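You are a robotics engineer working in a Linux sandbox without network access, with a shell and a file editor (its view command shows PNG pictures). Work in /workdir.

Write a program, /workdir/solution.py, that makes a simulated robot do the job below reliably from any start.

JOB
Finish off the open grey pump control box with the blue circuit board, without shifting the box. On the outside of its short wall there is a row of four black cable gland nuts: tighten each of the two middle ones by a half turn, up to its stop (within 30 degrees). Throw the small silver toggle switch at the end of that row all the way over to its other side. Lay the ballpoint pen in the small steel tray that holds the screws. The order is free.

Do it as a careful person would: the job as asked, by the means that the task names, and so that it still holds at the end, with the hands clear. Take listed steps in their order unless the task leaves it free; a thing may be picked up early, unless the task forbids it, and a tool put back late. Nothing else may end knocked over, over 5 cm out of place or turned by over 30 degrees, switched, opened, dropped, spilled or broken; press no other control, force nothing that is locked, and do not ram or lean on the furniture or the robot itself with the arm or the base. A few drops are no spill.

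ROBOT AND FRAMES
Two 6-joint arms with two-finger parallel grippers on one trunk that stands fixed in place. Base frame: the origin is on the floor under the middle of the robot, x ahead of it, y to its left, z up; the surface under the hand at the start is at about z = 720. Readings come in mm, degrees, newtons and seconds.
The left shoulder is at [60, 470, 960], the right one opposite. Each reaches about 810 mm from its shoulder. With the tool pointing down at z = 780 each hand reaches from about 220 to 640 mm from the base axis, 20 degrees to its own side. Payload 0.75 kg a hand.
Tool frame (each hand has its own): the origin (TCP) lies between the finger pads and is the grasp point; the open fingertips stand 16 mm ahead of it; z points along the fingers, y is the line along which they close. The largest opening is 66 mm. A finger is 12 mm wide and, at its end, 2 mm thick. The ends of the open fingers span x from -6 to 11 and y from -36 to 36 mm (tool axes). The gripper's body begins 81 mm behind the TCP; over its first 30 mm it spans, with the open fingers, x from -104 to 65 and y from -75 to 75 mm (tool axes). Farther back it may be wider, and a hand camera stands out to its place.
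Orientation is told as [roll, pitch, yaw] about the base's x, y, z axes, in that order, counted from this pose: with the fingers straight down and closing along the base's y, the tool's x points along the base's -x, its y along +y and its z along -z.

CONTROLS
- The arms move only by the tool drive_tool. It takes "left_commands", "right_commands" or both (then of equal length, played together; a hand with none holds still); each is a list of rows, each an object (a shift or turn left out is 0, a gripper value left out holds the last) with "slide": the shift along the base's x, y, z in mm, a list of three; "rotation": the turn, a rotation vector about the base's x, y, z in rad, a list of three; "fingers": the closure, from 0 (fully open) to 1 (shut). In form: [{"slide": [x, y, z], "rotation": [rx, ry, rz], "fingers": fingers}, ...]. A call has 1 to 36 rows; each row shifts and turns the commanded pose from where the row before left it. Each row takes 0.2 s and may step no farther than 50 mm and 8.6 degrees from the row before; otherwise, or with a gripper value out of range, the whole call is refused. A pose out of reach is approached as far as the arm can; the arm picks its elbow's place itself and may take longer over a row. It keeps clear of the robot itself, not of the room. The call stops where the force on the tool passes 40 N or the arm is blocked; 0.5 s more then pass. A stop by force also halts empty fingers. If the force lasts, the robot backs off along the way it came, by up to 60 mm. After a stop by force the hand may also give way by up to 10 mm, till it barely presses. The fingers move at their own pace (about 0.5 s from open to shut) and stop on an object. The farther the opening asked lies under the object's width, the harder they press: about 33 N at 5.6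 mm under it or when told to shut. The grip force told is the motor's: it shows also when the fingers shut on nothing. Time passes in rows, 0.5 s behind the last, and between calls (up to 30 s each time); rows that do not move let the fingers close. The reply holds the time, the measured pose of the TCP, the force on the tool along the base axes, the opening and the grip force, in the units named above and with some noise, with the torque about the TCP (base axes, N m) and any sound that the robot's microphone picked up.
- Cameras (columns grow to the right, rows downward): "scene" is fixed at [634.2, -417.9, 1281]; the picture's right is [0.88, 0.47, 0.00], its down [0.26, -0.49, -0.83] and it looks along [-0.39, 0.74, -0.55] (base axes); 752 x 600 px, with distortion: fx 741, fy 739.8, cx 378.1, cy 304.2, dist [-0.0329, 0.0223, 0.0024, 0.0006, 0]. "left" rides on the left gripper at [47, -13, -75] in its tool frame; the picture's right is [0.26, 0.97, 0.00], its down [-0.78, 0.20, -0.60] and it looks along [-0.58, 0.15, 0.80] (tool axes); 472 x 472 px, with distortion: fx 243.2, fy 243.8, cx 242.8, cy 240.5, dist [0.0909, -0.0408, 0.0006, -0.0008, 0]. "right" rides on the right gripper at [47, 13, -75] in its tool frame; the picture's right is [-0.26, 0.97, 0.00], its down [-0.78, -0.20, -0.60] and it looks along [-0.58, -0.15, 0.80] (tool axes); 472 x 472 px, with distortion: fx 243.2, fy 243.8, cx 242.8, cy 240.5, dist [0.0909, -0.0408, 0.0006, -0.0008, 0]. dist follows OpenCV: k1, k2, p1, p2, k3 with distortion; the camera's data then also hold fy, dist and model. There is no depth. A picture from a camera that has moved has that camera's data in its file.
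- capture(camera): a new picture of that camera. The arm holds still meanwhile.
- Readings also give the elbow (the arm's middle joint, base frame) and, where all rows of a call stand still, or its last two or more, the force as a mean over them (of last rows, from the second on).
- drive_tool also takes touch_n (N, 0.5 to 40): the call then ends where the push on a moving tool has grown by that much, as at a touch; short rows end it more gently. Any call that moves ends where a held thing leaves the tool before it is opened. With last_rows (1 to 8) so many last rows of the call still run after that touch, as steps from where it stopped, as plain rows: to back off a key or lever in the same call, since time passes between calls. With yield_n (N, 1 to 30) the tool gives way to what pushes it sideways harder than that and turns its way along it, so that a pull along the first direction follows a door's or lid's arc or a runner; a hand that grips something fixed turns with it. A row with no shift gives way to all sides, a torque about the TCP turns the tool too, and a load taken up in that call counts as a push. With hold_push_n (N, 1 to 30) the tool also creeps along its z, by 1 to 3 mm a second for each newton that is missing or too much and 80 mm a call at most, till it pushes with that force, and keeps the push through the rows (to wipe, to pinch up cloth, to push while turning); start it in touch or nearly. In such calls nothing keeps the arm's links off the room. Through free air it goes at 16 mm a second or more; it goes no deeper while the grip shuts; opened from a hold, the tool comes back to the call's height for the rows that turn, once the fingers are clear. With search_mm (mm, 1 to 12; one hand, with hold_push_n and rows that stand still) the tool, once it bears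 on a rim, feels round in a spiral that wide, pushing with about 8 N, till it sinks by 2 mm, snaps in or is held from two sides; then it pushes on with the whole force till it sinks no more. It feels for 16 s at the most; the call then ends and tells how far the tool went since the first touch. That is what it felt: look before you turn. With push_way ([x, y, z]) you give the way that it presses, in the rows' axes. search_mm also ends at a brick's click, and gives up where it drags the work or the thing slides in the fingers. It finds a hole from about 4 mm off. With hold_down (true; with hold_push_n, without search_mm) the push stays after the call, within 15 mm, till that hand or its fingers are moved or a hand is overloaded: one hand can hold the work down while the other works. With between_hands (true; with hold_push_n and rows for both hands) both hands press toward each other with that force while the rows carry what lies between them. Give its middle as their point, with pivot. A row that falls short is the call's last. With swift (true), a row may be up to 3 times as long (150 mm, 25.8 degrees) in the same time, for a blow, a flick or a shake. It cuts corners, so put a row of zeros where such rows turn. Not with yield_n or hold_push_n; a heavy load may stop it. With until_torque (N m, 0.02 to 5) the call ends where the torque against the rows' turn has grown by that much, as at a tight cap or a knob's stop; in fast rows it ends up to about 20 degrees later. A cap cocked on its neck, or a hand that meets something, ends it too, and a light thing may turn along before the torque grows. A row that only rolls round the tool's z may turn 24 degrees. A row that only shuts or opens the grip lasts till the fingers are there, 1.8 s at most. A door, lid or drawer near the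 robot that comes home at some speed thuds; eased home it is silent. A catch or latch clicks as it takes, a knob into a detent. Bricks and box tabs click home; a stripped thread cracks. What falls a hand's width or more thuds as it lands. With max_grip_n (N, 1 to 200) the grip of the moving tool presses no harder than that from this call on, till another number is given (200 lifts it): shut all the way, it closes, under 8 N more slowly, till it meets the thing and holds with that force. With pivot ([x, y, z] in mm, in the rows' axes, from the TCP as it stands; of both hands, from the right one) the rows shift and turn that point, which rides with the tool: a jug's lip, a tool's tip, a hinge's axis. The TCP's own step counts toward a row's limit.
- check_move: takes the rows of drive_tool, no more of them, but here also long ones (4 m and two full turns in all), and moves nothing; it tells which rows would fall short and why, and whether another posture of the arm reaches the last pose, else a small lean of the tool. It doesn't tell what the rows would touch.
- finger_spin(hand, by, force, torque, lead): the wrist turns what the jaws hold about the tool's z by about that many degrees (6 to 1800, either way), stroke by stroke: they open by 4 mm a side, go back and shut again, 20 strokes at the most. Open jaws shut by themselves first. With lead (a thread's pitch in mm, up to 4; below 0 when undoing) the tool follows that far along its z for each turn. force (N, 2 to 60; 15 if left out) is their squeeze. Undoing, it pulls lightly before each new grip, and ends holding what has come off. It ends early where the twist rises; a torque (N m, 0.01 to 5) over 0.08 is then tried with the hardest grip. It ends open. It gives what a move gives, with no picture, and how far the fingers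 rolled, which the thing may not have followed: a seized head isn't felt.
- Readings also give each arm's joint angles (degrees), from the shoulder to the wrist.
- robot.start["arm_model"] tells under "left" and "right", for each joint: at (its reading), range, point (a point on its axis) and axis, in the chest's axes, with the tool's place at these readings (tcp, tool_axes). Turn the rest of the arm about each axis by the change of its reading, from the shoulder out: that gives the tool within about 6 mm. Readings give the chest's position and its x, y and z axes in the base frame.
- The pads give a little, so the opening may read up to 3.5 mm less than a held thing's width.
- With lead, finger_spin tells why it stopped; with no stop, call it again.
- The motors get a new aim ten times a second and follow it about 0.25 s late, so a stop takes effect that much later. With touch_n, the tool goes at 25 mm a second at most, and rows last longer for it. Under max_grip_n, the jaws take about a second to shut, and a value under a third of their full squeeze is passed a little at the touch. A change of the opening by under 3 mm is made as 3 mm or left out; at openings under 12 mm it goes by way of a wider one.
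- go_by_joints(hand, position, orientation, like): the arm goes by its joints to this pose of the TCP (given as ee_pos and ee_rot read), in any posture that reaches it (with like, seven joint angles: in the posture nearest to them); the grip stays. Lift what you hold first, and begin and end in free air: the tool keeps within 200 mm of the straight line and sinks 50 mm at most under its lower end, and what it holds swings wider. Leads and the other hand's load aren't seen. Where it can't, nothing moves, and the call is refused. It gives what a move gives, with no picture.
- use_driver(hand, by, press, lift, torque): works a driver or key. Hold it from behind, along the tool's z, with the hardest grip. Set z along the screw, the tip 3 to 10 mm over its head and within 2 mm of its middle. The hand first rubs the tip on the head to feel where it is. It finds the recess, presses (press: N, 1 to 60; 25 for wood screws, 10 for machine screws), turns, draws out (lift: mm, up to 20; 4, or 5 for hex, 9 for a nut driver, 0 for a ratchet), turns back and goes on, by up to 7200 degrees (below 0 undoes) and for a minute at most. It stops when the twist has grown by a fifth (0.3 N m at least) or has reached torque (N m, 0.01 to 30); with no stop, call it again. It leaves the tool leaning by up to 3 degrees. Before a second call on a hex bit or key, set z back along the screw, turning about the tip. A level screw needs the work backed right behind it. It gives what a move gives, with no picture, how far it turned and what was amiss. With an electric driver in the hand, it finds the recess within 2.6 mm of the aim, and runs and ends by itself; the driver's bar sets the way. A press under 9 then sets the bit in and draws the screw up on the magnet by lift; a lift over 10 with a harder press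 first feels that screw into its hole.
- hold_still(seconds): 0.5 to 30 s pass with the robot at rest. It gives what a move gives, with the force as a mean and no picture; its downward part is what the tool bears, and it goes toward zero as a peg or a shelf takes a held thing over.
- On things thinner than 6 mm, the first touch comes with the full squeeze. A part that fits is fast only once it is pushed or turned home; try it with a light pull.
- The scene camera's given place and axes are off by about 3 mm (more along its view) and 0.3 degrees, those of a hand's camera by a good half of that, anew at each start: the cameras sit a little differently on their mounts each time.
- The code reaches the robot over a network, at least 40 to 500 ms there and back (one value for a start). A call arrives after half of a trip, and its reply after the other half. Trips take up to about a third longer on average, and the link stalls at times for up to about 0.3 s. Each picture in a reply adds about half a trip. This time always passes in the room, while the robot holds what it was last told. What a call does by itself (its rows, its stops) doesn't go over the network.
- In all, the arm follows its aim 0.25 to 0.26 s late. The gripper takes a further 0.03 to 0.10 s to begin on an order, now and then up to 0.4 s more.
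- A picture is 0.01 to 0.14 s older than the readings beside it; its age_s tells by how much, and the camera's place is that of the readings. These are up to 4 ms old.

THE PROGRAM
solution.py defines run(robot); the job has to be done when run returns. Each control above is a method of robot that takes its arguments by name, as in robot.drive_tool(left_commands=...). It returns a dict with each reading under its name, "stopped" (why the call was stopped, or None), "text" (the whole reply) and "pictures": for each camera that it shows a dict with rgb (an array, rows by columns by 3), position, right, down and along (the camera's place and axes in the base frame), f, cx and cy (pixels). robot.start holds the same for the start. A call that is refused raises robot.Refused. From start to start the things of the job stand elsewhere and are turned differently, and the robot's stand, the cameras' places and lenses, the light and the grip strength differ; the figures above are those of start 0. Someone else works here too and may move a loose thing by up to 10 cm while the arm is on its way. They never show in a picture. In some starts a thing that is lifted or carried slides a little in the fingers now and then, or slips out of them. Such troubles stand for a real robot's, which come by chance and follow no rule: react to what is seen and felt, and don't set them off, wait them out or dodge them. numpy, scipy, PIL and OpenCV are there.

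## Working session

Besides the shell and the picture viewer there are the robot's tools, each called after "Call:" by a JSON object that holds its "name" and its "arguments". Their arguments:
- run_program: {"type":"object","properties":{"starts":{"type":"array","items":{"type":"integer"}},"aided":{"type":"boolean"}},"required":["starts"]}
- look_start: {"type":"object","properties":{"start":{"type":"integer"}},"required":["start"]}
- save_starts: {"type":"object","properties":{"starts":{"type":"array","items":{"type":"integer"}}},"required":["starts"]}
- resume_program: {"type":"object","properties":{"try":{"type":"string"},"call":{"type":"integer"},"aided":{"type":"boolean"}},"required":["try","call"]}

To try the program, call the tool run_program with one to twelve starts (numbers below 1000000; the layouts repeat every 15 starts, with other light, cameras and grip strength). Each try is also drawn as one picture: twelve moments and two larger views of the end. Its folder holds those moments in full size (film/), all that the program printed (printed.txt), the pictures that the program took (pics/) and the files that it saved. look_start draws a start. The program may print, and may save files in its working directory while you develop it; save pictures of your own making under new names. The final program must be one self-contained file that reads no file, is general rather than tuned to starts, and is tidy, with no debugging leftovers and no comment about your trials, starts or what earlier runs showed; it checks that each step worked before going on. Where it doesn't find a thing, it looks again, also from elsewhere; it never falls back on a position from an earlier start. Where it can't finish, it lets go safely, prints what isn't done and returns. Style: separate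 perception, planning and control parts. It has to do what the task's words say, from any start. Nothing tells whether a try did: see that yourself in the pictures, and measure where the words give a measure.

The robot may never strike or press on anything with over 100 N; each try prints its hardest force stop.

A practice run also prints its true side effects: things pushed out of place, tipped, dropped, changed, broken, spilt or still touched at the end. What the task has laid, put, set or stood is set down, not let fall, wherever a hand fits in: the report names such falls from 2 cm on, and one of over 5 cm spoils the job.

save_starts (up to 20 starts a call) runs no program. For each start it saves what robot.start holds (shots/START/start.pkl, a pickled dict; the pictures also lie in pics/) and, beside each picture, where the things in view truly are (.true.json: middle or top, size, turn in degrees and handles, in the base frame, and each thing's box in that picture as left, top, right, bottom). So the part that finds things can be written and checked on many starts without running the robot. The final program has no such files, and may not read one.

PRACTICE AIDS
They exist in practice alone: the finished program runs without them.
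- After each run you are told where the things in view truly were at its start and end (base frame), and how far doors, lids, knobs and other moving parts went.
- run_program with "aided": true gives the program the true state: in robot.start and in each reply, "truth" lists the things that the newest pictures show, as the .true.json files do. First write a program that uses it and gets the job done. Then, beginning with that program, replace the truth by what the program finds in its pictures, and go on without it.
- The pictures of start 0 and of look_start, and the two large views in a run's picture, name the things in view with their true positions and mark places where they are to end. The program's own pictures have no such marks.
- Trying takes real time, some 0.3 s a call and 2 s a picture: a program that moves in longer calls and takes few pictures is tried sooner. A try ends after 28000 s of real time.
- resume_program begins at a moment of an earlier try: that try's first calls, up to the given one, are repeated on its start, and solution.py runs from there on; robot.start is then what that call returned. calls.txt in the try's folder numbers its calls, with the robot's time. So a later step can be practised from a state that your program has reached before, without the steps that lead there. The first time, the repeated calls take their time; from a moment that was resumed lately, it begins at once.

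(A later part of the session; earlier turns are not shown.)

```bash
cd /workdir; cat src/j_job.py
```

```text
# ======================================================================================
# The job
# ======================================================================================

HALF_TURN = 180.0
OVERTURN = 20.0      # by which the fingers slip on round a nut that has met its stop
NUT_SQUEEZE = 3.0    # newtons: enough to turn a nut, too little to drag the box
PEN_SQUEEZE = 25.0
ATTEMPTS = 6


def best_hand(plan):
    """The hand for which plan(hand) gives the best result."""
    merits = {hand: result.merit for hand in HANDS if (result := plan(hand))}
    if not merits:
        raise StepFailed("neither hand reaches it")
    return max(merits, key=merits.get)


def required(plan):
    if plan is None:
        raise StepFailed("the hand does not reach it")
    return plan


def view_wall(rig, arm, point, distance, dip, aside=0):
    """Look at a point of the gland wall, and from other places if the first does not do."""
    for farther, steeper in ((0, 0), (40, 12), (15, -8)):
        arm.travel(rig.planner.wall_view(arm.hand, point, distance + farther, dip + steeper, aside), FULL_OPENING)
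        if view := rig.look(arm.hand, "box", needed=False):
            return view
    raise StepFailed("the gland wall is not seen")


def close_in(rig, arm, tool, standoff, opening=None):
    """Come up to a standoff from a pose in the box's frame, with a look from farther out first."""
    for factor in (2.5, 1):
        station = rig.estimate.pose("box") @ shift(factor * standoff) @ tool
        if factor == 1 or rig.planner.freedom(arm.hand, station) > JOINT_RESERVE:
            arm.travel(station, opening)
            rig.look(arm.hand, "box")


class NutTurner:
    """Tightens one gland nut stroke by stroke, keeping count of the turn that is still to go."""

    def __init__(self, rig, gland):
        self.rig, self.gland, self.task = rig, gland, f"tighten the {gland.name}"
        self.middle = np.array([-gland.hex_end, gland.y, 0.0])
        self.arm = self.plan = None
        self.to_go = HALF_TURN

    def attempt(self):
        self.rig.find("box", self._approach)
        self.plan = required(self.rig.planner.strokes(self.arm.hand, self.gland))
        if self.to_go > 0:
            self._work()
        self.to_go = self._seen_shortfall()
        if self.to_go:
            raise StepFailed(f"it seems to be {self.to_go:.0f} degrees from its stop")

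    def _approach(self):
        self.arm = self.rig.take(best_hand(lambda hand: self.rig.planner.strokes(hand, self.gland)))
        for distance in (140, 70):
            view_wall(self.rig, self.arm, self.middle, distance, 55)

    def _seen_shortfall(self):
        """How far the flats stand from where the stop would leave them; 0 if no view objects."""
        angles = (nut_angle(*view_wall(self.rig, self.arm, self.middle, *view), self.gland)
                  for view in ((55, 55, 0), (85, 55, 0), (55, 62, -25), (55, 62, 25)))
        clear = itertools.islice((angle for angle in angles if angle is not None), 2)
        shortfalls = [(self.gland.stop_angle - angle) % 60 for angle in clear]
        return max(shortfalls) if shortfalls and all(15 < rest < 45 for rest in shortfalls) else 0

    def _grip_pose(self, angle, offset=(0, 0, 0)):
        return self.rig.estimate.pose("box") @ shift(offset) @ nut_grip(self.gland, self.plan.attitude, angle)

    def _next_stroke(self):
        """The flat to take, and the angles at which the fingers take it and leave it."""
        first, last = self.plan.first, self.plan.last
        earliest = min(first - 10, last - 75)
        flat = earliest + (self.gland.stop_angle - self.to_go - earliest) % 60
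        start = max(flat, first)
        return flat, start, np.clip(flat + self.to_go + OVERTURN, start + 8, last)

    def _holds(self):
        return -2 < self.arm.opening() - self.gland.flats < 6

    def _stroke(self):
        """Roll back, grip, roll on and let go; the angle at which the fingers end."""
        arm = self.arm
        flat, start, end = self._next_stroke()
        arm.roll_towards(self._grip_pose(start))
        self.rig.look(arm.hand, "box", needed=False)
        if arm.settle(self._grip_pose(start)):
            arm.grip(0, NUT_SQUEEZE)
        if self._holds():
            arm.roll_towards(self._grip_pose(end), free=False)
        reached = grip_angle(inverse(self.rig.estimate.pose("box")) @ arm.tool())
        if self._holds():
            self.to_go -= reached - flat
        arm.grip(nut_opening(self.gland))
        self.rig.estimate.loosen("box", [0.7, 0.7, 0, 0.2])
        self.rig.look(arm.hand, "box", needed=False)
        return reached

    def _work(self):
        """Go in, make the strokes that take the nut to its stop, and come out again."""
        arm, angle = self.arm, self._next_stroke()[1]
        standoff = -26 * self.plan.attitude[:3, 2] * [1, 1, 0.4]
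        close_in(self.rig, arm, nut_grip(self.gland, self.plan.attitude, angle), standoff, nut_opening(self.gland))
        arm.settle(self._grip_pose(angle, standoff), 1.5)
        try:
            arm.move(self._grip_pose(angle), pace=4)
            for _ in range(12):
                angle = self._stroke()
                if self.to_go < -OVERTURN / 2:
                    return
                arm.settle(self._grip_pose(angle), 1.8)
            raise StepFailed("the fingers keep slipping off it")
        finally:
            arm.move(self._grip_pose(angle, standoff), nut_opening(self.gland), pace=4)


class ToggleThrower:
    """Pushes the toggle's lever through its middle detent to the stop on the other side."""

    task = "throw the toggle switch"

    def __init__(self, rig):
        self.rig = rig
        self.origin = None

    def attempt(self):
        rig = self.rig
        arm = rig.find("box", self._approach)
        if self.origin is None:
            self.origin = UP if self._seen_position(arm) > 0 else DOWN
        self._push(arm, required(rig.planner.toggle_push(arm.hand, self.origin)))
        if self._seen_position(arm) * self.origin > -0.75:
            raise StepFailed("its lever is not seen at the other side")

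    def _approach(self):
        arm = self.rig.take(best_hand(lambda hand: self.rig.planner.toggle_push(hand, self.origin or UP)))
        view_wall(self.rig, arm, GLAND_ROW + 30 * Y_AXIS, 120, 50)
        return arm

    def _seen_position(self, arm):
        point = TOGGLE_PIVOT - [8, 8, 0]
        evidence = sum(lever_evidence(*view_wall(self.rig, arm, point, *view))
                       for view in ((50, 30, 25), (45, 36, 38), (60, 28, 45)))
        return LEVER_POSITIONS[evidence.argmax()]

    def _push(self, arm, push):
        """The arm is soft, so the aim runs on well past the stop while the tips are kept on line."""
        def placed(tool, offset=(0, 0, 0)):
            return self.rig.estimate.pose("box") @ shift(offset) @ tool

        standoff, lead = -25 * push.start[:3, 2] * [1, 1, 0.4], np.zeros(3)
        arm.grip(0, NUT_SQUEEZE)
        close_in(self.rig, arm, push.start, standoff)
        try:
            arm.move(placed(push.start), pace=4)
            self.rig.look(arm.hand, "box", needed=False)
            arm.settle(placed(push.start), 1.2)
            for tool in poses_between(push.start, shift(-12 * self.origin * Z_AXIS) @ push.end, TOGGLE_PIVOT, 11):
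                arm.move(placed(tool, lead), pace=2, free=False)
                miss = apply(tool, TIPS) - apply(inverse(self.rig.estimate.pose("box")), arm.tips())
                lead = np.clip(lead + 0.6 * miss, -3, 3) * [1, 1, 0]
        finally:
            arm.move(placed(push.start), pace=4)
            arm.move(placed(push.start, standoff), pace=4)


class PenMover:
    """Takes the pen from the bench and lays it in the tray."""

    task = "lay the pen in the tray"
    VIEW_DISTANCES = (130, 175, 95)

    def __init__(self, rig):
        self.rig, self.estimate = rig, rig.estimate
        self.arm = None
        self.touched = False

    def attempt(self):
        rig = self.rig
        if self._seen_in_tray():
            return
        rig.find("pen", lambda: self._view_from_above("pen"))
        if self.touched and well_inside(inverse(self.estimate.pose("tray")) @ self.estimate.pose("pen")):
            return
        self.arm = rig.take(best_hand(lambda hand: PenPlanner(rig.planner, hand).errand()))
        planner = PenPlanner(rig.planner, self.arm.hand)
        errand = required(planner.errand())
        if well_inside(errand.release):
            self._view("tray", errand.release @ errand.grip)
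        self._view("pen", errand.grip)
        errand = required(planner.errand())
        try:
            self._pick(errand)
            self._carry(errand)
            if well_inside(errand.release):
                self._look_out(planner.lookouts(errand))
                self._lay(errand)
            else:
                self._set_down(self.estimate.pose("tray") @ errand.release @ errand.grip)
        finally:
            if self._holds():
                self._put_back(errand)
        if not self._seen_in_tray():
            raise StepFailed("it is not seen in the tray")

    def _sights(self, thing, tool=None):
        """Looks at a thing from above, or with the hand turned like a tool pose in its frame."""
        pose = self.estimate.pose(thing)
        like = None if tool is None else pose @ tool
        for distance in self.VIEW_DISTANCES:
            if view := self.rig.planner.bench_view(self.arm.hand, pose[:3, 3], distance, like):
                self.arm.travel(view.tool, FULL_OPENING)
                if sight := self.rig.look(self.arm.hand, thing, needed=False):
                    yield sight

    def _view(self, thing, tool=None):
        for sight in self._sights(thing, tool):
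            return sight
        raise StepFailed(f"the {thing} is not seen where it should be")

    def _view_from_above(self, thing):
        point, distance = self.estimate.pose(thing)[:3, 3], self.VIEW_DISTANCES[0]
        self.arm = self.rig.take(best_hand(lambda hand: self.rig.planner.bench_view(hand, point, distance)))
        return self._view(thing)

    def _seen_in_tray(self):
        """Find the tray and the way round its screws lie; whether the pen has arrived in it."""
        sight = self.rig.find("tray", lambda: self._view_from_above("tray"))
        if heads_side(*sight) < 0:
            self.estimate.turn_round("tray")
        return self.touched and any(pen_in_tray(*sight) for sight in self._sights("tray"))

    def _holds(self):
        return PEN_RADIUS < self.arm.opening() < 3 * PEN_RADIUS and self.arm.reading("grasp_force") > 4

    def _check_hold(self):
        if not self._holds():
            raise StepFailed("it is not between the fingers")

    def _pick(self, errand):
        arm = self.arm

        def backed_off(distance):
            return self.estimate.pose("pen") @ errand.grip @ shift(-distance * Z_AXIS)

        arm.travel(backed_off(PEN_STANDOFF), PEN_OPENING)
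        self.rig.look(arm.hand, "pen")
        arm.move(backed_off(20), pace=4)
        self.rig.look(arm.hand, "pen", needed=False)
        arm.settle(backed_off(20), 1.5)
        self.touched = True
        self.estimate.loosen("pen", [8, 8, 0, 6])
        for opening in (2 * PEN_RADIUS + 4, 0):   # leaning fingers reach deeper once they are nearly shut
            arm.move(shift(-0.5 * Z_AXIS) @ backed_off(0), pace=3, free=False)
            arm.relax()
            arm.grip(opening, PEN_SQUEEZE)
        arm.move(shift(CARRY_LIFT * Z_AXIS) @ backed_off(0), pace=5)
        self._check_hold()

    def _carry(self, errand):
        arrived = self.arm.trace(errand.way)
        self._check_hold()
        if not arrived:
            raise StepFailed("the arm was stopped on its way")

    def _look_out(self, lookouts):
        """Make sure that the tray is still there."""
        for tool in lookouts:
            self.arm.move(tool)
            self._check_hold()
            if self.rig.look(self.arm.hand, "tray", needed=False):
                return
        self.rig.look("scene", "tray")

    def _lay(self, errand):
        arm, grip = self.arm, errand.grip

        def above(height):
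            return shift(height * Z_AXIS) @ self.estimate.pose("tray") @ errand.release @ grip

        for _ in range(2):
            grip = seen_grip(self.rig.capture(arm.hand), self.estimate.mounts[arm.hand], grip)
            arm.move(above(19), pace=4)
            self._check_hold()
            self.rig.look(arm.hand, "tray", needed=False)
        if not arm.settle(above(19), 1.5):
            raise StepFailed("the hand does not come to rest over the tray")
        self._check_hold()
        self._set_down(above(0))

    def _set_down(self, tool):
        self.arm.move(tool, pace=3, free=False)
        self.arm.relax()
        self.arm.grip(PEN_RELEASE)
        self.arm.move(shift(10 * Z_AXIS) @ tool @ shift(-35 * Z_AXIS), pace=4)

    def _put_back(self, errand):
        """Return the pen to where it lay, so that the hand is free again."""
        nearest = np.argmin([np.linalg.norm((tool - self.arm.tool())[:3, 3]) for tool in errand.way])
        self.arm.move(errand.way[nearest])
        self.arm.trace(errand.way[nearest::-1])
        self._set_down(self.estimate.pose("pen") @ errand.grip)


def run(robot):
    rig = Rig(robot)
    steps = [NutTurner(rig, GLANDS[1]), NutTurner(rig, GLANDS[2]), ToggleThrower(rig), PenMover(rig)]
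    tasks = [(step.task, step.attempt) for step in steps]
    tasks += [(f"take the {hand} hand clear", functools.partial(rig.park, hand)) for hand in HANDS]
    for task, attempt in tasks:
        for _ in range(ATTEMPTS):
            try:
                attempt()
                break
            except (StepFailed, robot.Refused, ValueError, cv2.error) as failure:
                reason = failure
                rig.recover()
        else:
            print(f"Not done: {task}: {reason}.")
```

```bash
cd /workdir; cat src/h_control.py; cat dev/t70.py; cat dev/t72.py; cat dev/u2.py | head -80; cat dev/hook.py
```

```text
# ======================================================================================
# Control
# ======================================================================================

class Arm:
    """Moves one arm along paths of joint readings, allowing for the joints' sag and friction.

    drive_tool only takes steps from its own commanded pose, which it does not tell; aim is the
    estimate of that pose, refined by where free moves end.
    """

    MAX_ROWS = 36
    FRICTION = np.array([0.14, 1.14, 0.45, 0.16, 0.24, 0.09])   # by which a moving joint trails
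    SOFTNESS = np.array([0.0, 0.182, 0.042, 0.35, 0.31, 0.0])   # sag per leverage of the hand's weight

    def __init__(self, rig, hand):
        self.rig, self.hand = rig, hand
        self.kinematics = rig.estimate.kinematics[hand]
        self.guess_aim()

    def reading(self, name):
        return np.array(self.rig.readings[f"{self.hand}_{name}"], float)

    def opening(self):
        return float(self.reading("gripper_width"))

    def told_tool(self):
        pose = shift(self.reading("ee_pos"))
        pose[:3, :3] = Rotation.from_euler("xyz", self.reading("ee_rot"), degrees=True).as_matrix()
        return pose @ turn(180 * Y_AXIS)

    def joints(self):
        """The joint readings, sharpened by the finer reading of the tool's position."""
        joints = np.delete(self.reading("joint angles"), 2)
        slopes = self.kinematics.jacobian(joints)[:3]
        miss = self.reading("ee_pos") - self.kinematics.tool(joints)[:3, 3]
        return joints + slopes.T @ np.linalg.solve(slopes @ slopes.T + 20 * np.eye(3), miss)

    def tool(self):
        return self.rig.estimate.tool(self.hand, self.joints())

    def tips(self):
        return apply(self.tool(), TIPS)

    def _sag(self, joints):
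        return -self.SOFTNESS * self.kinematics.jacobian(joints, -0.7 * self.kinematics.hand * Z_AXIS)[2]

    def _aim_slopes(self, joints):
        """Shift (base axes) and turn (tool axes) of the aim per degree of each joint."""
        slopes = self.kinematics.jacobian(joints)
        return np.vstack([slopes[:3], self.aim[:3, :3].T @ slopes[3:]])

    def guess_aim(self):
        joints = self.joints()
        self.aim = self.kinematics.tool(joints - 0.7 * self._sag(joints))
        spread = self._aim_slopes(joints) * (0.3 * self.FRICTION + 0.12)
        self.aim_covariance = spread @ spread.T

    def _learn_aim(self, goal, moved):
        """A Kalman step from how far the joints that moved have missed their goal."""
        slopes = np.linalg.inv(self._aim_slopes(goal))[moved]
        jitter = np.diag(np.square([0.65] * 3 + [0.15] * 3))
        self.aim_covariance += 0.06 * jitter
        spread = slopes @ (self.aim_covariance + jitter) @ slopes.T + 0.15 ** 2 * np.eye(len(slopes))
        gain = self.aim_covariance @ slopes.T @ np.linalg.inv(spread)
        step = gain @ np.clip(self.joints() - goal, -2, 2)[moved]
        self.aim = shift(step[:3]) @ self.aim @ turn(step[3:])
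        self.aim_covariance -= gain @ slopes @ self.aim_covariance

    def _drive(self, aims, opening, **options):
        """Send poses as rows; whether all of them were played."""
        rows = []
        for aim in aims:
            step = step_between(self.aim, aim, self.aim[:3, 3]).round(6)
            parts = int(max(np.linalg.norm(step[:3]) / 45, np.linalg.norm(step[3:]) / 8)) + 1
            row = {"slide": (step[:3] / parts).tolist(), "rotation": np.radians(step[3:] / parts).tolist()}
            if opening is not None:
                row["fingers"] = float(np.clip(1 - opening / FULL_OPENING, 0, 1))
            rows += [row] * parts
            self.aim = aim
        for first in range(0, len(rows), self.MAX_ROWS):
            commands = {f"{self.hand}_commands": rows[first:first + self.MAX_ROWS]}
            self.rig.readings = self.rig.robot.drive_tool(**commands, **options)
            if self.rig.readings["stopped"] or "out of reach" in self.rig.readings["text"]:
                self.guess_aim()
                return False
        return True

    def follow(self, path, opening=None, free=True):
        """Pass through joint readings, one a row, and end with no joint pulling on its friction."""
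        start, goal = self.joints(), path[-1]
        changes = np.diff(np.vstack([start, path]), axis=0)
        headings = np.sign(changes) * (np.abs(changes).sum(0) > 0.04)
        leads = [joints + self.FRICTION * heading for joints, heading in zip(path, headings)]
        aims = [joints - self._sag(joints) for joints in leads + leads[-1:] * 3 + [goal]]
        if min(self.kinematics.range_left(aim) for aim in aims) < 0:
            raise StepFailed(f"the {self.hand} arm would meet a joint's limit")
        arrived = self._drive([self.kinematics.tool(aim) for aim in aims], opening)
        moved = headings[-1] * np.sum(changes[-3:], axis=0) > 0.3
        if free and arrived and moved.any():
            self._learn_aim(goal, moved)
        return arrived

    def trace(self, tools, opening=None, free=True):
        """Pass through true poses, one a row."""
        path = [self.rig.estimate.joints(self.hand, tool) for tool in tools]
        if any(joints is None for joints in path):
            raise StepFailed(f"the {self.hand} arm does not reach")
        return self.follow(path, opening, free)

    def relax(self):
        """Stop pressing on whatever the hand touches."""
        self.follow([self.joints()])

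    def move(self, tool, opening=None, pace=8.0, free=True):
        """Take the fingertips along a straight line to a true pose, by pace mm a row."""
        step = step_between(self.tool(), tool, self.tips())
        rows = int(max(np.linalg.norm(step[:3]), 3 * np.linalg.norm(step[3:])) / pace) + 1
        return self.trace(poses_between(self.tool(), tool, self.tips(), rows), opening, free)

    def swing(self, joints, opening=None):
        """Go to a posture with all joints moving evenly."""
        start = self.joints()
        travel = np.linalg.norm((self.kinematics.tool(joints) - self.kinematics.tool(start))[:3, 3])
        rows = int(max(travel / 20, np.abs(joints - start).max() / 5)) + 2
        ease = (1 - np.cos(np.linspace(0, np.pi, rows + 1)[1:])) / 2
        return self.follow(start + ease[:, None] * (joints - start), opening)

    def travel(self, tool, opening=None):
        """Go to a true pose by a route that is clear."""
        for posture in self.rig.planner.route(self.hand, self.joints(), tool, max(self.opening(), opening or 0)):
            if not self.swing(posture, opening):
                raise StepFailed(f"the {self.hand} arm was stopped on its way")

    def roll_towards(self, tool, free=True):
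        """Turn the hand about the line from wrist to fingertips, which moves no large joint."""
        angle = step_between(self.tool(), tool, self.tips())[3:] @ tool[:3, 2]
        start = self.kinematics.tool(self.joints())
        axis = unit(start[:3, :3] @ (TIPS + self.kinematics.hand * Z_AXIS))
        angles = np.linspace(0, angle, int(abs(angle) / 5) + 2)[1:]
        return self.follow([self.kinematics.joints(nudged(start, np.r_[0, 0, 0, a * axis], apply(start, TIPS)))
                            for a in angles], free=free)

    def settle(self, tool, tolerance=1.0, tries=8):
        """Correct small misses of the fingertips, with as few large joints as will do."""
        weights = np.kron(np.diag([1.0, 0.35]), tool[:3, :3].T) * np.c_[[1, 1, 0.7, 1, 1, 1]]
        for attempt in range(tries + 1):
            miss = weights @ step_between(self.tool(), tool, self.tips())
            if np.linalg.norm(miss) < tolerance or attempt == tries:
                return np.linalg.norm(miss) < 2 * tolerance
            joints = self.joints()
            slopes = weights @ self.kinematics.jacobian(joints, TIPS)
            for used in ([3, 4, 5], [0, 3, 4, 5], [2, 3, 4, 5], [1, 3, 4, 5], [0, 2, 3, 4, 5], range(6)):
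                change = np.linalg.lstsq(slopes[:, used], miss, rcond=None)[0]
                if np.linalg.norm(slopes[:, used] @ change - miss) < 0.7 * tolerance:
                    break
            joints[used] += change
            self.follow([joints])

    def grip(self, opening, force=None):
        options = {} if force is None else {"max_grip_n": force}
        self._drive([self.aim] * 2, opening, **options)
        return self.opening()


class Rig:
    """The robot with its newest readings, its two arms, the shared estimate and the planner."""

    def __init__(self, robot):
        self.robot, self.readings = robot, robot.start
        self.estimate = Estimate({hand: Kinematics(robot.start, hand) for hand in HANDS})
        self.planner = Planner(self.estimate)
        self.arms = {hand: Arm(self, hand) for hand in HANDS}
        for hand in HANDS:
            self.capture(hand)
        scene = self.capture("scene")
        for thing, model in MODELS.items():
            place = model.places(scene, self.estimate.camera(scene))[0]
            if place.score > model.clear_score:
                self.estimate.suppose(thing, place, scene)

    def capture(self, name):
        data = self.robot.capture(camera=name)["pictures"][name]
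        if name == "scene":
            return Picture(name, data)
        arm = self.arms[name]
        picture = Picture(name, data, arm.joints(), arm.opening())
        self.estimate.note_posture(name, picture.joints)
        if name not in self.estimate.mounts:
            self.estimate.mounts[name] = find_mount(picture, arm.told_tool()).camera
        picture.cover_fingers(self.estimate.mounts[name])
        return picture

    def park(self, hand):
        """Raise a hand in front of its own shoulder, out of the other's way."""
        arm = self.arms[hand]
        place = arm.kinematics.shoulder * [1, 0.9, 1] + [240, 0, 90]
        if np.linalg.norm(arm.tool()[:3, 3] - place) > 40:
            arm.travel(shift(place) @ attitude(0, 90, 0))

    def take(self, hand):
        """This hand's arm, with the other one parked."""
        self.park(HANDS[1 - HANDS.index(hand)])
        return self.arms[hand]

    def recover(self):
        """After a failure, trust less in what was learnt of the arms."""
        for hand, arm in self.arms.items():
            arm.guess_aim()
            self.estimate.loosen(hand, 0.5 * np.array(Estimate.ARM_SPREAD))

    def look(self, name, thing, needed=True):
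        """Correct the estimate from a camera's picture of a thing.

        Gives the picture and its camera in the thing's frame; None if the thing is not made
        out and the look is not needed.
        """
        picture = self.capture(name)
        if match := self.estimate.observe(picture, thing):
            return picture, match.camera
        if needed:
            raise StepFailed(f"the {thing} is not seen where it should be")
        return None

    def _overviews(self):
        """Pictures of the bench: the scene camera's, then the hands' from several places."""
        for hand in HANDS:
            self.park(hand)
        yield self.capture("scene")
        for (x, y, heading, dip), (hand, side) in itertools.product(SURVEY, zip(HANDS, (1, -1))):
            tool = shift([x, side * y, BENCH_Z + 290]) @ attitude(side * heading, dip, 0)
            if self.planner.freedom(hand, tool) > JOINT_RESERVE:
                self.take(hand).travel(tool, FULL_OPENING)
                yield self.capture(hand)

    def _guesses(self, thing):
        """Put a thing's estimate at one likely place after another, and leave it at the likeliest."""
        if thing in self.estimate.found:
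            yield
        sightings, tried = [], []
        for picture in self._overviews():
            places = MODELS[thing].places(picture, self.estimate.camera(picture))[:2]
            sightings += [(place, picture) for place in places]
            if places[0].score > MODELS[thing].clear_score:
                yield self.estimate.suppose(thing, places[0], picture)
        sightings.sort(key=lambda sighting: -sighting[0].score)
        for place, picture in sightings:
            if len(tried) < 8 and all(np.hypot(place.x - other.x, place.y - other.y) > 25 for other in tried):
                tried.append(place)
                yield self.estimate.suppose(thing, place, picture)
        self.estimate.suppose(thing, *sightings[0])

    def find(self, thing, confirm):
        """Search for a thing until confirm(), a closer look, succeeds; gives what that gives."""
        for _ in self._guesses(thing):
            try:
                return confirm()
            except StepFailed:
                continue
        raise StepFailed(f"the {thing} is not found within reach")
from t44 import *
L,st=pickle.load(open('/workdir/runs/025_start103/log.pkl','rb'))
ims=[]
for k in range(39,45):
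    l=L[k]; p=unpack(l['p']); im=p.rgb.astype(np.uint8)[:,:,::-1].copy(); E=est(l,st)
    u=p.project(E.camera(p),np.array([227,-241,725.])); cv2.circle(im,tuple(u.astype(int).tolist()),45,(0,255,0),1)
    im=cv2.resize(im,(400,400)); cv2.putText(im,'%d %s %s'%(k,p.name,l['tag']),(4,14),0,.5,(0,255,255),1); ims.append(im)
for k in (52,61):
    l=L[k]; p=unpack(l['p']); E=est(l,st); cam=l['fits'].get('pen',E.camera(p,'pen'))
    ims.append(draw(p,cam,pen_outline(p,cam),np.array([0.,0,0]),2,(100,100),str(k)))
cv2.imwrite('/workdir/v/t70.png',grid(ims,4))
from t44 import *
from multiprocessing import Pool
cv2.setNumThreads(1)
def one(f):
    L,st=pickle.load(open(f,'rb')); o=[]; ims=[]
    txt=open(f.replace('log.pkl','out.txt')).read()
    for k,l in enumerate(L):
        if l['tag'] in ('look<_view','look<_sights') and 'tray' not in l['fits'] and f'match {k} pen_outline' in txt and 'ballpoint pen' in l['truth']:
            p=unpack(l['p']); E=est(l,st); m=best_match(p,pen_outline,ORIGIN,*E.expect(p,'pen',ORIGIN))
            P=E.camera(p)@inverse(m.camera); d=np.linalg.norm(P[:2,3]-l['truth']['ballpoint pen']['centre'][:2])
            pl=pen_likeness(p,shift([400,0,HEIGHTS['pen']])@m.camera,400,0,0)
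            o.append((d>40,m.support,sleeve_contrast(p,m.camera),pl.score,f.split('/')[-2][1:],k))
    return o
if __name__=='__main__':
    R=sum(Pool(2).map(one,sorted(glob.glob('/workdir/runs/01[789]*/log.pkl')+glob.glob('/workdir/runs/02*/log.pkl')),1),[])
    pickle.dump(R,open('t72.pkl','wb'))
    for neg in (0,1):
        S=[r for r in R if r[0]==neg]; print(len(S))
        for key in (lambda r:r[1]+r[2],lambda r:r[3]):
            print(*['%.2f+%.2f L%.2f %s:%d;'%r[1:] for r in sorted(S,key=key,reverse=neg)[:6]])
import sys,pickle,glob,os; sys.path.insert(0,'/workdir')
from lib import *
from tr import truth
np.set_printoptions(suppress=True,precision=2,linewidth=200)
def true_box(i):
    t=truth(i%15)['pump gland nut']; yaw=np.degrees(np.arctan2(t['axis'][1],t['axis'][0]))
    return np.r_[t['pivot'],round((yaw+12)/45)*45-12]
def start(i): return pickle.load(open(f'/workdir/shots/{i}/start.pkl','rb'))
def grid(ims,n):
    ims=list(ims)
    while len(ims)%n: ims.append(ims[0]*0)
    return np.vstack([np.hstack(ims[k:k+n]) for k in range(0,len(ims),n)])
def draw(p,cam,ol,centre,z=2,half=(130,100),text=''):
    E,N,w=p.find_edges(cam,ol,2); U=p.project(cam,ol.points); c=p.project(cam,centre).astype(int)-half; c=np.clip(c,0,p.size-2*np.array(half))
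    im=(255*(p.rgb[:,:,::-1]/255.)**.7).astype(np.uint8); im[p.covered>0,0]//=2
    im=cv2.resize(im[c[1]:c[1]+2*half[1],c[0]:c[0]+2*half[0]],None,fx=z,fy=z,interpolation=cv2.INTER_CUBIC)
    for u,e,ww in zip(U,E,w): cv2.circle(im,tuple(((u-c+.5)*z-.5).round().astype(int).tolist()),1 if z>1.2 else 0,(0,255,0) if ww>.3 and np.linalg.norm(u-e)<1 else (0,0,255),-1)
    cv2.putText(im,text,(4,16),0,.5,(0,255,255),1)
    return im
def unpack(d):
    p=Picture.__new__(Picture); p.__dict__.update(d); p.rgb=p.rgb.astype(np.float32); p.grey=p.rgb.mean(2); return p
def crop(p,cam,centre,z=3,half=(90,75),gamma=.55,text='',pts=None):
    c=p.project(cam,np.array(centre,float)).astype(int)-half; c=np.clip(c,0,p.size-2*np.array(half))
    im=(255*(p.rgb[:,:,::-1]/255.)**gamma).astype(np.uint8)
    im=cv2.resize(im[c[1]:c[1]+2*half[1],c[0]:c[0]+2*half[0]],None,fx=z,fy=z,interpolation=cv2.INTER_CUBIC)
    for k,P in enumerate(pts or []):
        for u in p.project(cam,P): cv2.circle(im,tuple(((u-c+.5)*z-.5).round().astype(int).tolist()),1 if z>1.5 else 0,[(0,255,0),(0,0,255),(255,200,0),(255,0,255)][k%4],-1)
    cv2.putText(im,text,(4,16),0,.5,(0,255,255),1)
    return im


# ---- development log ----
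import pickle,sys,time
np.set_printoptions(suppress=True,precision=1,linewidth=220)
_OUT=open('out.txt','w'); _LOG=[]; _T={}; _T0={}
def pr(*a): print(' '.join(' '.join(str(x) for x in a).split()),file=_OUT,flush=True)
def _truth(r):
    for t in r.get('truth',[]): _T[t['name']]=t; _T0.setdefault(t['name'],t)
def _ts():
    if not _T: return ''
    g=lambda n:_T.get(n,{}).get('now')
    d=[np.array(_T[n]['pivot'])-_T0[n]['pivot'] for n in ('solar gland nut',) if n in _T]
    pen=_T.get('ballpoint pen'); moved=pen and pen['centre']!=_T0['ballpoint pen']['centre']
    return '| %s %s %s %s'%(g('pump gland nut'),g('solar gland nut'),g('mode switch'),d[0].astype(int) if d else '')+(' tray %s'%_T['screw tray']['centre'] if 'screw tray' in _T and _T['screw tray']['centre']!=_T0['screw tray']['centre'] else '')+(' pen %s %s %s'%(np.array(pen['centre']).astype(int),pen['yaw'],pen.get('foot_top_z')) if moved else '')
def _caller():
    f=sys._getframe(2); n=[]
    while f and len(n)<2:
        if f.f_code.co_name not in ('follow','trace','swing','_d','_c'): n.append(f.f_code.co_name)
        f=f.f_back
    return '<'.join(n)
_drive0,_follow0,_cap0,_abs0,_na0=Arm._drive,Arm.follow,Rig.capture,Estimate.absorb,nut_angle
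def follow(self,path,*a,**k): self.goal=path[-1]; return _follow0(self,path,*a,**k)
def _d(self,*a,**k):
    r=_drive0(self,*a,**k); R=self.rig.readings; _truth(R); E=self.rig.estimate
    B=np.eye(4) if _PEN or 'box' not in E.found else inverse(E.pose('box')); g=E.tool(self.hand,getattr(self,'goal',self.joints()))
    snd=[l for l in R['text'].split('\n') if 'sound' in l or 'hear' in l or 'short' in l]
    pr(self.hand[0],_caller(),apply(B,self.tips()),'miss',step_between(B@g,B@self.tool(),apply(B@g,TIPS))[:3],'w',self.opening(),'F',int(np.linalg.norm(self.reading('ft_force'))),_ts(),'' if r else 'stopped %s'%R['stopped'],*snd); return r
def _c(self,name):
    class R:
        def capture(s,camera): r=rb.capture(camera=camera); _truth(r); return r
    rb=self.robot; self.robot=R()
    try: p=_cap0(self,name)
    finally: self.robot=rb
    d=dict(p.__dict__); d['rgb']=p.rgb.astype(np.uint8); del d['grey']; p.number=len(_LOG); E=self.estimate
    _LOG.append(dict(p=d,tag=_caller(),truth=dict(_T),state=E.state.copy(),cov=E.covariance.copy(),found=set(E.found),mounts=dict(E.mounts),fits={})); return p
def _a(self,p,thing,centre,m):
    pr('  look',p.number,p.name,thing,step_between(self.camera(p,thing),m.camera,centre),'sup',round(m.support,2),'strain',round(m.strain,1)); _LOG[p.number]['fits'][thing]=m.camera
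    _abs0(self,p,thing,centre,m)
def nut_angle(p,cam,g):
    a=_na0(p,cam,g); pr('  angle',g.y,a); return a
_bm0=best_match
def best_match(p,model,c,e,sp):
    m=_bm0(p,model,c,e,sp); pr('  match',getattr(p,'number',''),model.__name__,round(m.support,2),round(m.strain,1)); return m
Arm._drive,Arm.follow,Rig.capture,Estimate.absorb=_d,follow,_c,_a
_PEN=[]
_pa0,_su0=PenMover.attempt,Estimate.suppose
def _pa(self): _PEN.append(1); return _pa0(self)
def _su(self,thing,place,p): pr('SUPPOSE',thing,p.name,round(float(place[0]),2),np.array(place[1:])); return _su0(self,thing,place,p)
def _fi(self,*a): pr('FAIL',*a); Exception.__init__(self,*a)
PenMover.attempt,Estimate.suppose,StepFailed.__init__=_pa,_su,_fi
_sg0,_pit0=seen_grip,pen_in_tray
def seen_grip(p,m,g):
    r=_sg0(p,m,g); pr('  slid',step_between(np.eye(4),g@inverse(r),ORIGIN)); return r
def pen_in_tray(p,c):
    r=_pit0(p,c); pr('  in tray',r); return r
_run0=run
def run(robot):
    _truth(robot.start); t=time.process_time()
    try: _run0(robot)
    finally: pr('cpu',round(time.process_time()-t)); pickle.dump((_LOG,{k:v for k,v in robot.start.items() if k!='pictures'}),open('log.pkl','wb'))
```

```bash
cd /workdir; cat src/b_edges.py src/e_estimate.py
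```

```text
# ======================================================================================
# Perception: outlines in pictures
# ======================================================================================

# Points on the edges of a model, the edges' directions there, and for each point whether the
# picture is known to grow brighter towards the edge's left.
Outline = namedtuple("Outline", "points tangents signed")
Match = namedtuple("Match", "camera information support strain")
Place = namedtuple("Place", "score x y yaw")


def joined(outlines):
    return Outline(*(np.concatenate(part) for part in zip(*outlines)))


def subset(outline, keep):
    return Outline(*(part[keep] for part in outline))


def straight_edge(start, end, count, signed=True):
    return Outline(np.linspace(start, end, count),
                   np.tile(unit(np.subtract(end, start)), (count, 1)), np.full(count, signed))


def arc(centre, radius, first, last, count):
    """A level, round edge between two angles."""
    angles = np.radians(np.linspace(first, last, count))
    spokes = np.c_[np.cos(angles), np.sin(angles), np.zeros(count)]
    return Outline(centre + radius * spokes, np.sign(last - first) * np.cross(Z_AXIS, spokes),
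                   np.ones(count, bool))


class Picture:
    """A picture with its lens; one from a hand also keeps the arm's joints and opening."""

    def __init__(self, name, data, joints=None, opening=None):
        self.name, self.joints, self.opening = name, joints, opening
        self.rgb = np.asarray(data["rgb"], np.float32)
        self.grey = self.rgb.mean(2)
        self.size = np.array(self.grey.shape[::-1])
        self.focal = np.array([data["f"], data.get("fy", data["f"])])
        self.middle = np.array([data["cx"], data["cy"]])
        self.distortion = np.array(data.get("dist", np.zeros(5)), float)
        self.told_pose = shift(data["position"])
        self.told_pose[:3, :3] = Rotation.from_matrix(
            np.column_stack([data["right"], data["down"], data["along"]])).as_matrix()
        self.covered = np.zeros(self.grey.shape, np.uint8)

    def by_warmth(self):
        """The same picture with a grey in which wood is light and steel is dark, in sun or shade."""
        result = copy.copy(self)
        result.grey = 100 * ((self.rgb[..., 0] + 12) / (self.rgb[..., 2] + 12)) ** 2
        return result

    def project(self, camera, points):
        local = apply(inverse(camera), points)
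        depth = np.maximum(local[..., 2], 1.0)
        x, y = local[..., 0] / depth, local[..., 1] / depth
        k1, k2, p1, p2, k3 = self.distortion
        r2 = np.minimum(x * x + y * y, 2.0)
        gain = 1 + r2 * (k1 + r2 * (k2 + r2 * k3)) + 2 * np.clip(p1 * y + p2 * x, -0.01, 0.01)
        return np.stack([x * gain + p2 * r2, y * gain + p1 * r2], -1) * self.focal + self.middle

    def ray(self, camera, pixel):
        flat = ((pixel - self.middle) / self.focal).reshape(1, 1, 2)
        flat = cv2.undistortPoints(flat, np.eye(3), self.distortion).ravel()
        return unit(camera[:3, :3] @ np.r_[flat, 1.0])

    def shows(self, pixels):
        inside = np.all((pixels > 3) & (pixels < self.size - 4), axis=-1)
        at = np.clip(pixels, 0, self.size - 1).round().astype(int)
        return inside & (self.covered[at[..., 1], at[..., 0]] == 0)

    def cover(self, camera, corners):
        """Leave out what a convex body hides."""
        hull = cv2.convexHull(self.project(camera, corners).round().astype(np.int32))
        cv2.fillConvexPoly(self.covered, hull, 1)
        cv2.polylines(self.covered, [hull], True, 1, 7)

    def cover_fingers(self, mount):
        self.covered[:] = 0
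        for side in (-1, 1):
            sections = [finger_section(side, self.opening, back) for back in (0, 25, 55, 62, 76)]
            self.cover(mount, np.vstack(sections[:3]))
            self.cover(mount, np.vstack(sections[2:] + [sections[3] + [6, 0, 0],
                                                        sections[4] + [8, 0, 0]]))

    def brightness(self, pixels):
        return map_coordinates(self.grey, [pixels[..., 1], pixels[..., 0]], order=1, mode="nearest")

    def edge_frames(self, camera, outline):
        """Where the outline's points lie in the picture, and the edges' normals there."""
        pixels = self.project(camera, outline.points)
        along = unit(self.project(camera, outline.points + 0.1 * outline.tangents) - pixels)
        return pixels, np.c_[along[:, 1], -along[:, 0]]

    def find_edges(self, camera, outline, reach):
        """The nearest clear edge across each point of the outline: place, normal and weight."""
        pixels, normals = self.edge_frames(camera, outline)
        steps = np.arange(-reach - 1, reach + 1.01, 0.25)
        across = pixels[:, None] + normals[:, None] * steps[:, None]
        along = np.c_[-normals[:, 1], normals[:, 0]][:, None]
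        profile = np.mean([self.brightness(across + k * along) for k in (-1, 0, 1)], axis=0)
        slope = 4 * gaussian_filter1d(profile, 3, axis=1, order=1, mode="nearest")
        slope = np.where(outline.signed[:, None], slope, np.abs(slope))
        peak = (slope >= np.roll(slope, 1, 1)) & (slope >= np.roll(slope, -1, 1))
        peak[:, :3] = peak[:, -3:] = False
        contrast = peak * slope / (gaussian_filter1d(profile, 4, axis=1) + 10)
        best = np.argmax(np.minimum(contrast, 0.12) * np.exp(-0.5 * (steps / reach) ** 2), axis=1)
        weight = np.clip((contrast[np.arange(len(best)), best] - 0.02) / 0.05, 0, 1)
        found = pixels + normals * steps[best, None]
        return found, normals, weight * self.shows(pixels) * self.shows(found)


def fit_outline(picture, model, centre, expected, spread, guess, reaches):
    """Move the camera, in the model's frame, until the model's outline lies on edges.

    expected and spread are the camera's pose and its covariance (of a step about centre) as
    known without this picture; guess is the pose to begin with.
    """
    stiffness = np.linalg.inv(spread)
    step = step_between(expected, guess, centre)
    for reach in reaches:
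        outline = model(picture, nudged(expected, step, centre))
        found, normals, weight = picture.find_edges(nudged(expected, step, centre), outline, reach)

        def misses(trial):
            pixels = picture.project(nudged(expected, trial, centre), outline.points)
            return np.sum((pixels - found) * normals, axis=1)

        for _ in range(3):
            miss = misses(step)
            slopes = np.column_stack([misses(step + 0.01 * e) - miss for e in np.eye(6)]) / 0.01
            trust = 0.4 * weight / (1 + (miss / max(0.6, reach / 3)) ** 2)
            information = slopes.T @ (slopes * trust[:, None])
            step = step - np.linalg.solve(information + stiffness,
                                          slopes.T @ (trust * miss) + stiffness @ step)
    camera = nudged(expected, step, centre)
    shown = picture.shows(picture.project(camera, outline.points)).sum()
    support = np.sum(weight * np.exp(-0.5 * misses(step) ** 2)) / max(shown, 0.4 * len(weight))
    return Match(camera, information, support, step @ stiffness @ step)


def likely_cameras(picture, model, centre, expected, spread, count):
    """Coarse search over the camera's aim, roll and distance: the best few poses, and each distance's best."""
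    sight = centre - expected[:3, 3]
    distance, way = np.linalg.norm(sight), unit(sight)
    scale = picture.focal[0] / distance
    span = int(np.clip(1.6 * scale * np.sqrt(np.linalg.eigvalsh(spread[:3, :3])[-1]), 5, 50))
    rolls = int(min(3 * np.sqrt(way @ spread[3:, 3:] @ way) / 2, 7))
    depths = int(min(3 * np.sqrt(way @ spread[:3, :3] @ way) / distance / 0.035, 7))

    down, right = np.gradient(cv2.GaussianBlur(np.log(picture.grey + 10), (0, 0), 2))
    usable = (1 - cv2.dilate(picture.covered, np.ones((5, 5)))) / (np.hypot(right, down) + 0.03)
    right, down = (np.pad(g * usable, 4 * span) for g in (right, down))
    outline = model(picture, expected)
    outline = subset(outline, np.flatnonzero(outline.signed)[::max(1, outline.signed.sum() // 110)])

    ranked = []
    for roll, depth in itertools.product(range(-rolls, rolls + 1), range(-depths, depths + 1)):
        camera = nudged(expected, np.r_[0.035 * depth * sight, 2 * roll * way], centre)
        pixels, normals = picture.edge_frames(camera, outline)
        votes = np.zeros((2 * span + 1, 2 * span + 1), np.float32)
        for (u, v), (nu, nv) in zip(pixels.round().astype(int) + 2 * span, normals):
            if 0 <= u < picture.size[0] + 4 * span and 0 <= v < picture.size[1] + 4 * span:
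                window = np.s_[v:v + 4 * span + 1:2, u:u + 4 * span + 1:2]
                votes += right[window] * nu + down[window] * nv
        _, score, _, place = cv2.minMaxLoc(votes)
        ranked.append((score, depth, camera, 2 * (np.array(place) - span)))
    cameras, taken = [], set()
    for _, depth, camera, offset in sorted(ranked, key=lambda entry: -entry[0]):
        if len(cameras) < count or depth not in taken:
            seen = picture.ray(camera, picture.project(camera, centre) + offset)
            cameras.append(nudged(camera, np.r_[0, 0, 0, np.degrees(np.cross(seen, way))], camera[:3, 3]))
            taken.add(depth)
    return cameras


BENCH_CELL = 2.0
BENCH_GRID = np.stack(np.meshgrid(np.arange(120, 900, BENCH_CELL), np.arange(-560, 560, BENCH_CELL),
                                  indexing="ij"), axis=-1)


def search_bench(picture, camera, outline, height, yaws, count):
    """Slide and turn a flat outline over the bench; the best few places."""
    pixels = picture.project(camera, np.insert(BENCH_GRID, 2, height + outline.points[:, 2].mean(), -1))
    slopes = np.gradient(cv2.GaussianBlur(np.log(picture.brightness(pixels) + 10), (0, 0), 0.8))
    usable = cv2.erode(picture.shows(pixels).astype(np.float32), np.ones((5, 5)))
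    slopes = [slope * usable / (np.hypot(*slopes) + 0.05) for slope in slopes]
    reach = int(np.hypot(*outline.points.T[:2]).max() / BENCH_CELL) + 2

    scores, turns = np.zeros(usable.shape, np.float32), np.zeros(usable.shape)
    for yaw in yaws:
        pose = turn(Z_AXIS * yaw)
        cells = (apply(pose, outline.points)[:, :2] / BENCH_CELL).round().astype(int) + reach
        stencil = np.zeros((2 * reach + 1, 2 * reach + 1, 2), np.float32)
        np.add.at(stencil, tuple(cells.T), apply(pose, np.cross(Z_AXIS, outline.tangents))[:, :2])
        votes = sum(cv2.filter2D(slope, -1, stencil[..., k] / len(cells), borderType=cv2.BORDER_CONSTANT)
                    for k, slope in enumerate(slopes))
        turns[votes > scores] = yaw
        scores = np.maximum(scores, votes)

    places = []
    for _ in range(count):
        cell = np.unravel_index(scores.argmax(), scores.shape)
        places.append(Place(scores[cell], *BENCH_GRID[cell], turns[cell]))
        scores[np.linalg.norm(BENCH_GRID - BENCH_GRID[cell], axis=-1) < 40] = 0
    return places

# ======================================================================================
# Perception: one estimate of the arms' errors and the things' places
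# ======================================================================================

class Estimate:
    """A Kalman filter over the arms' reading errors, the scene camera and the things.

    Per arm it keeps six joint offsets and a small free error of the tool; per thing x, y, z
    and yaw.  Each fitted outline ties a camera to a thing.
    """

    ARM_SPREAD = [1.0, 1.5, 2.0, 3.0, 3.0, 3.0, 1.5, 1.5, 1.5, 0.4, 0.4, 0.4]

    def __init__(self, kinematics):
        self.kinematics = kinematics
        self.slots = {"left": np.arange(0, 12), "right": np.arange(12, 24), "scene": np.arange(24, 30),
                      "box": np.arange(30, 34), "tray": np.arange(34, 38), "pen": np.arange(38, 42)}
        self.state = np.zeros(42)
        self.covariance = np.diag(np.square(self.ARM_SPREAD * 2 + [4, 4, 4, 0.4, 0.4, 0.4] + [1] * 12))
        self.found = set()
        self.mounts = {}
        self.last_joints = {}

    def loosen(self, name, spread):
        self.covariance[self.slots[name], self.slots[name]] += np.square(spread)

    def turn_round(self, thing):
        self.state[self.slots[thing][3]] += 180

    def note_posture(self, hand, joints):
        """An arm's errors drift as its posture changes."""
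        travel = np.linalg.norm(joints - self.last_joints.get(hand, joints))
        self.last_joints[hand] = joints
        drift = np.sqrt(0.02 + travel / 60)
        self.loosen(hand, np.r_[drift * np.array([0.1, 0.1, 0.15, 0.6, 0.5, 0.5]),
                                np.full(3, 0.4 + 0.6 * drift), np.full(3, 0.1)])

    def pose(self, thing, state=None):
        values = (self.state if state is None else state)[self.slots[thing]]
        return shift(values[:3]) @ turn(Z_AXIS * values[3])

    def tool(self, hand, joints, state=None):
        """Where the tool truly is when the joints read so."""
        errors = (self.state if state is None else state)[self.slots[hand]]
        tool = self.kinematics[hand].tool(joints + errors[:6])
        return nudged(tool, errors[6:], tool[:3, 3])

    def joints(self, hand, tool):
        """What the joints must read for the tool truly to be there; None if out of reach."""
        errors = self.state[self.slots[hand]]
        joints = self.kinematics[hand].joints(nudged(tool, -errors[6:], tool[:3, 3]))
        return None if joints is None else joints - errors[:6]

    def camera(self, picture, thing=None, state=None):
        """The pose of a picture's camera, in the base frame or in that of a thing."""
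        state = self.state if state is None else state
        if picture.name == "scene":
            camera = nudged(picture.told_pose, state[self.slots["scene"]], picture.told_pose[:3, 3])
        else:
            camera = self.tool(picture.name, picture.joints, state) @ self.mounts[picture.name]
        return camera if thing is None else inverse(self.pose(thing, state)) @ camera

    def _slopes(self, picture, thing, centre, state):
        camera = self.camera(picture, thing, state)
        slopes = np.zeros((6, len(state)))
        for slot in np.r_[self.slots[picture.name], self.slots[thing]]:
            trial = state.copy()
            trial[slot] += 0.01
            slopes[:, slot] = step_between(camera, self.camera(picture, thing, trial), centre) / 0.01
        return camera, slopes

    def expect(self, picture, thing, centre):
        """The camera's pose in the thing's frame, with its covariance."""
        camera, slopes = self._slopes(picture, thing, centre, self.state)
        return camera, slopes @ self.covariance @ slopes.T

    def absorb(self, picture, thing, centre, match):
        """Take over a match that was fitted against expect()."""
        state = self.state
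        for _ in range(4):
            camera, slopes = self._slopes(picture, thing, centre, state)
            spread = slopes @ self.covariance @ slopes.T
            gain = self.covariance @ slopes.T @ np.linalg.inv(spread)
            state = self.state + gain @ (step_between(camera, match.camera, centre)
                                         + slopes @ (state - self.state))
        remaining = np.linalg.inv(np.linalg.inv(spread) + match.information)
        self.covariance = self.covariance - gain @ (spread - remaining) @ gain.T
        self.covariance = (self.covariance + self.covariance.T) / 2
        self.state = state

    def observe(self, picture, thing):
        """Match a thing near where it is expected and take that over; None if it is not there.

        A larger miss than the arm's errors can explain means that the thing has been moved.
        """
        model = MODELS[thing]
        expected, spread = self.expect(picture, thing, model.centre)
        match = best_match(model.prepare(picture), model.outline, model.centre, expected, spread)
        if not model.convinces(picture, match):
            return None
        if match.strain > 9 or np.linalg.norm(step_between(expected, match.camera, model.centre)[:3]) > 20:
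            self.loosen(thing, [60, 60, 0, 15])
            match = fit_outline(model.prepare(picture), model.outline, model.centre,
                                *self.expect(picture, thing, model.centre), match.camera, (3, 2, 2))
        self.absorb(picture, thing, model.centre, match)
        return match

    def suppose(self, thing, place, picture):
        """Start afresh with a thing at a place where an overview seems to show it."""
        slots, model = self.slots[thing], MODELS[thing]
        self.found.add(thing)
        self.state[slots] = place.x, place.y, HEIGHTS[thing], place.yaw
        self.covariance[slots, :] = self.covariance[:, slots] = 0
        self.loosen(thing, [40, 40, 0.5, 8])
        expected, spread = self.expect(picture, thing, model.centre)
        outline = rim_outline if thing == "box" else model.outline
        match = fit_outline(model.prepare(picture), outline, model.centre, expected, spread, expected, (3, 2, 2))
        self.absorb(picture, thing, model.centre, match)
        self.loosen(thing, [3, 3, 0, 1])


def best_match(picture, model, centre, expected, spread):
    """Fit from the expected pose and from the likeliest others; refine the best supported."""
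    def fit(guess):
        return fit_outline(picture, model, centre, expected, spread, guess, (5, 3, 2, 2))

    def merit(match):
        return match.support - 0.002 * match.strain

    guesses = [expected] + likely_cameras(picture, model, centre, expected, spread, 5)
    leaders = sorted(map(fit, guesses), key=merit)[-2:]
    return max(leaders + [fit(match.camera) for match in leaders], key=merit)


def find_mount(picture, told_tool):
    """How the hand camera sits on the tool, from the outline of the open fingers."""
    told = inverse(told_tool) @ picture.told_pose
    spread = np.diag(np.square([2.5, 2.5, 2.5, 0.3, 0.3, 0.3]))
    return best_match(picture, finger_outline, TIPS, told, spread)
```

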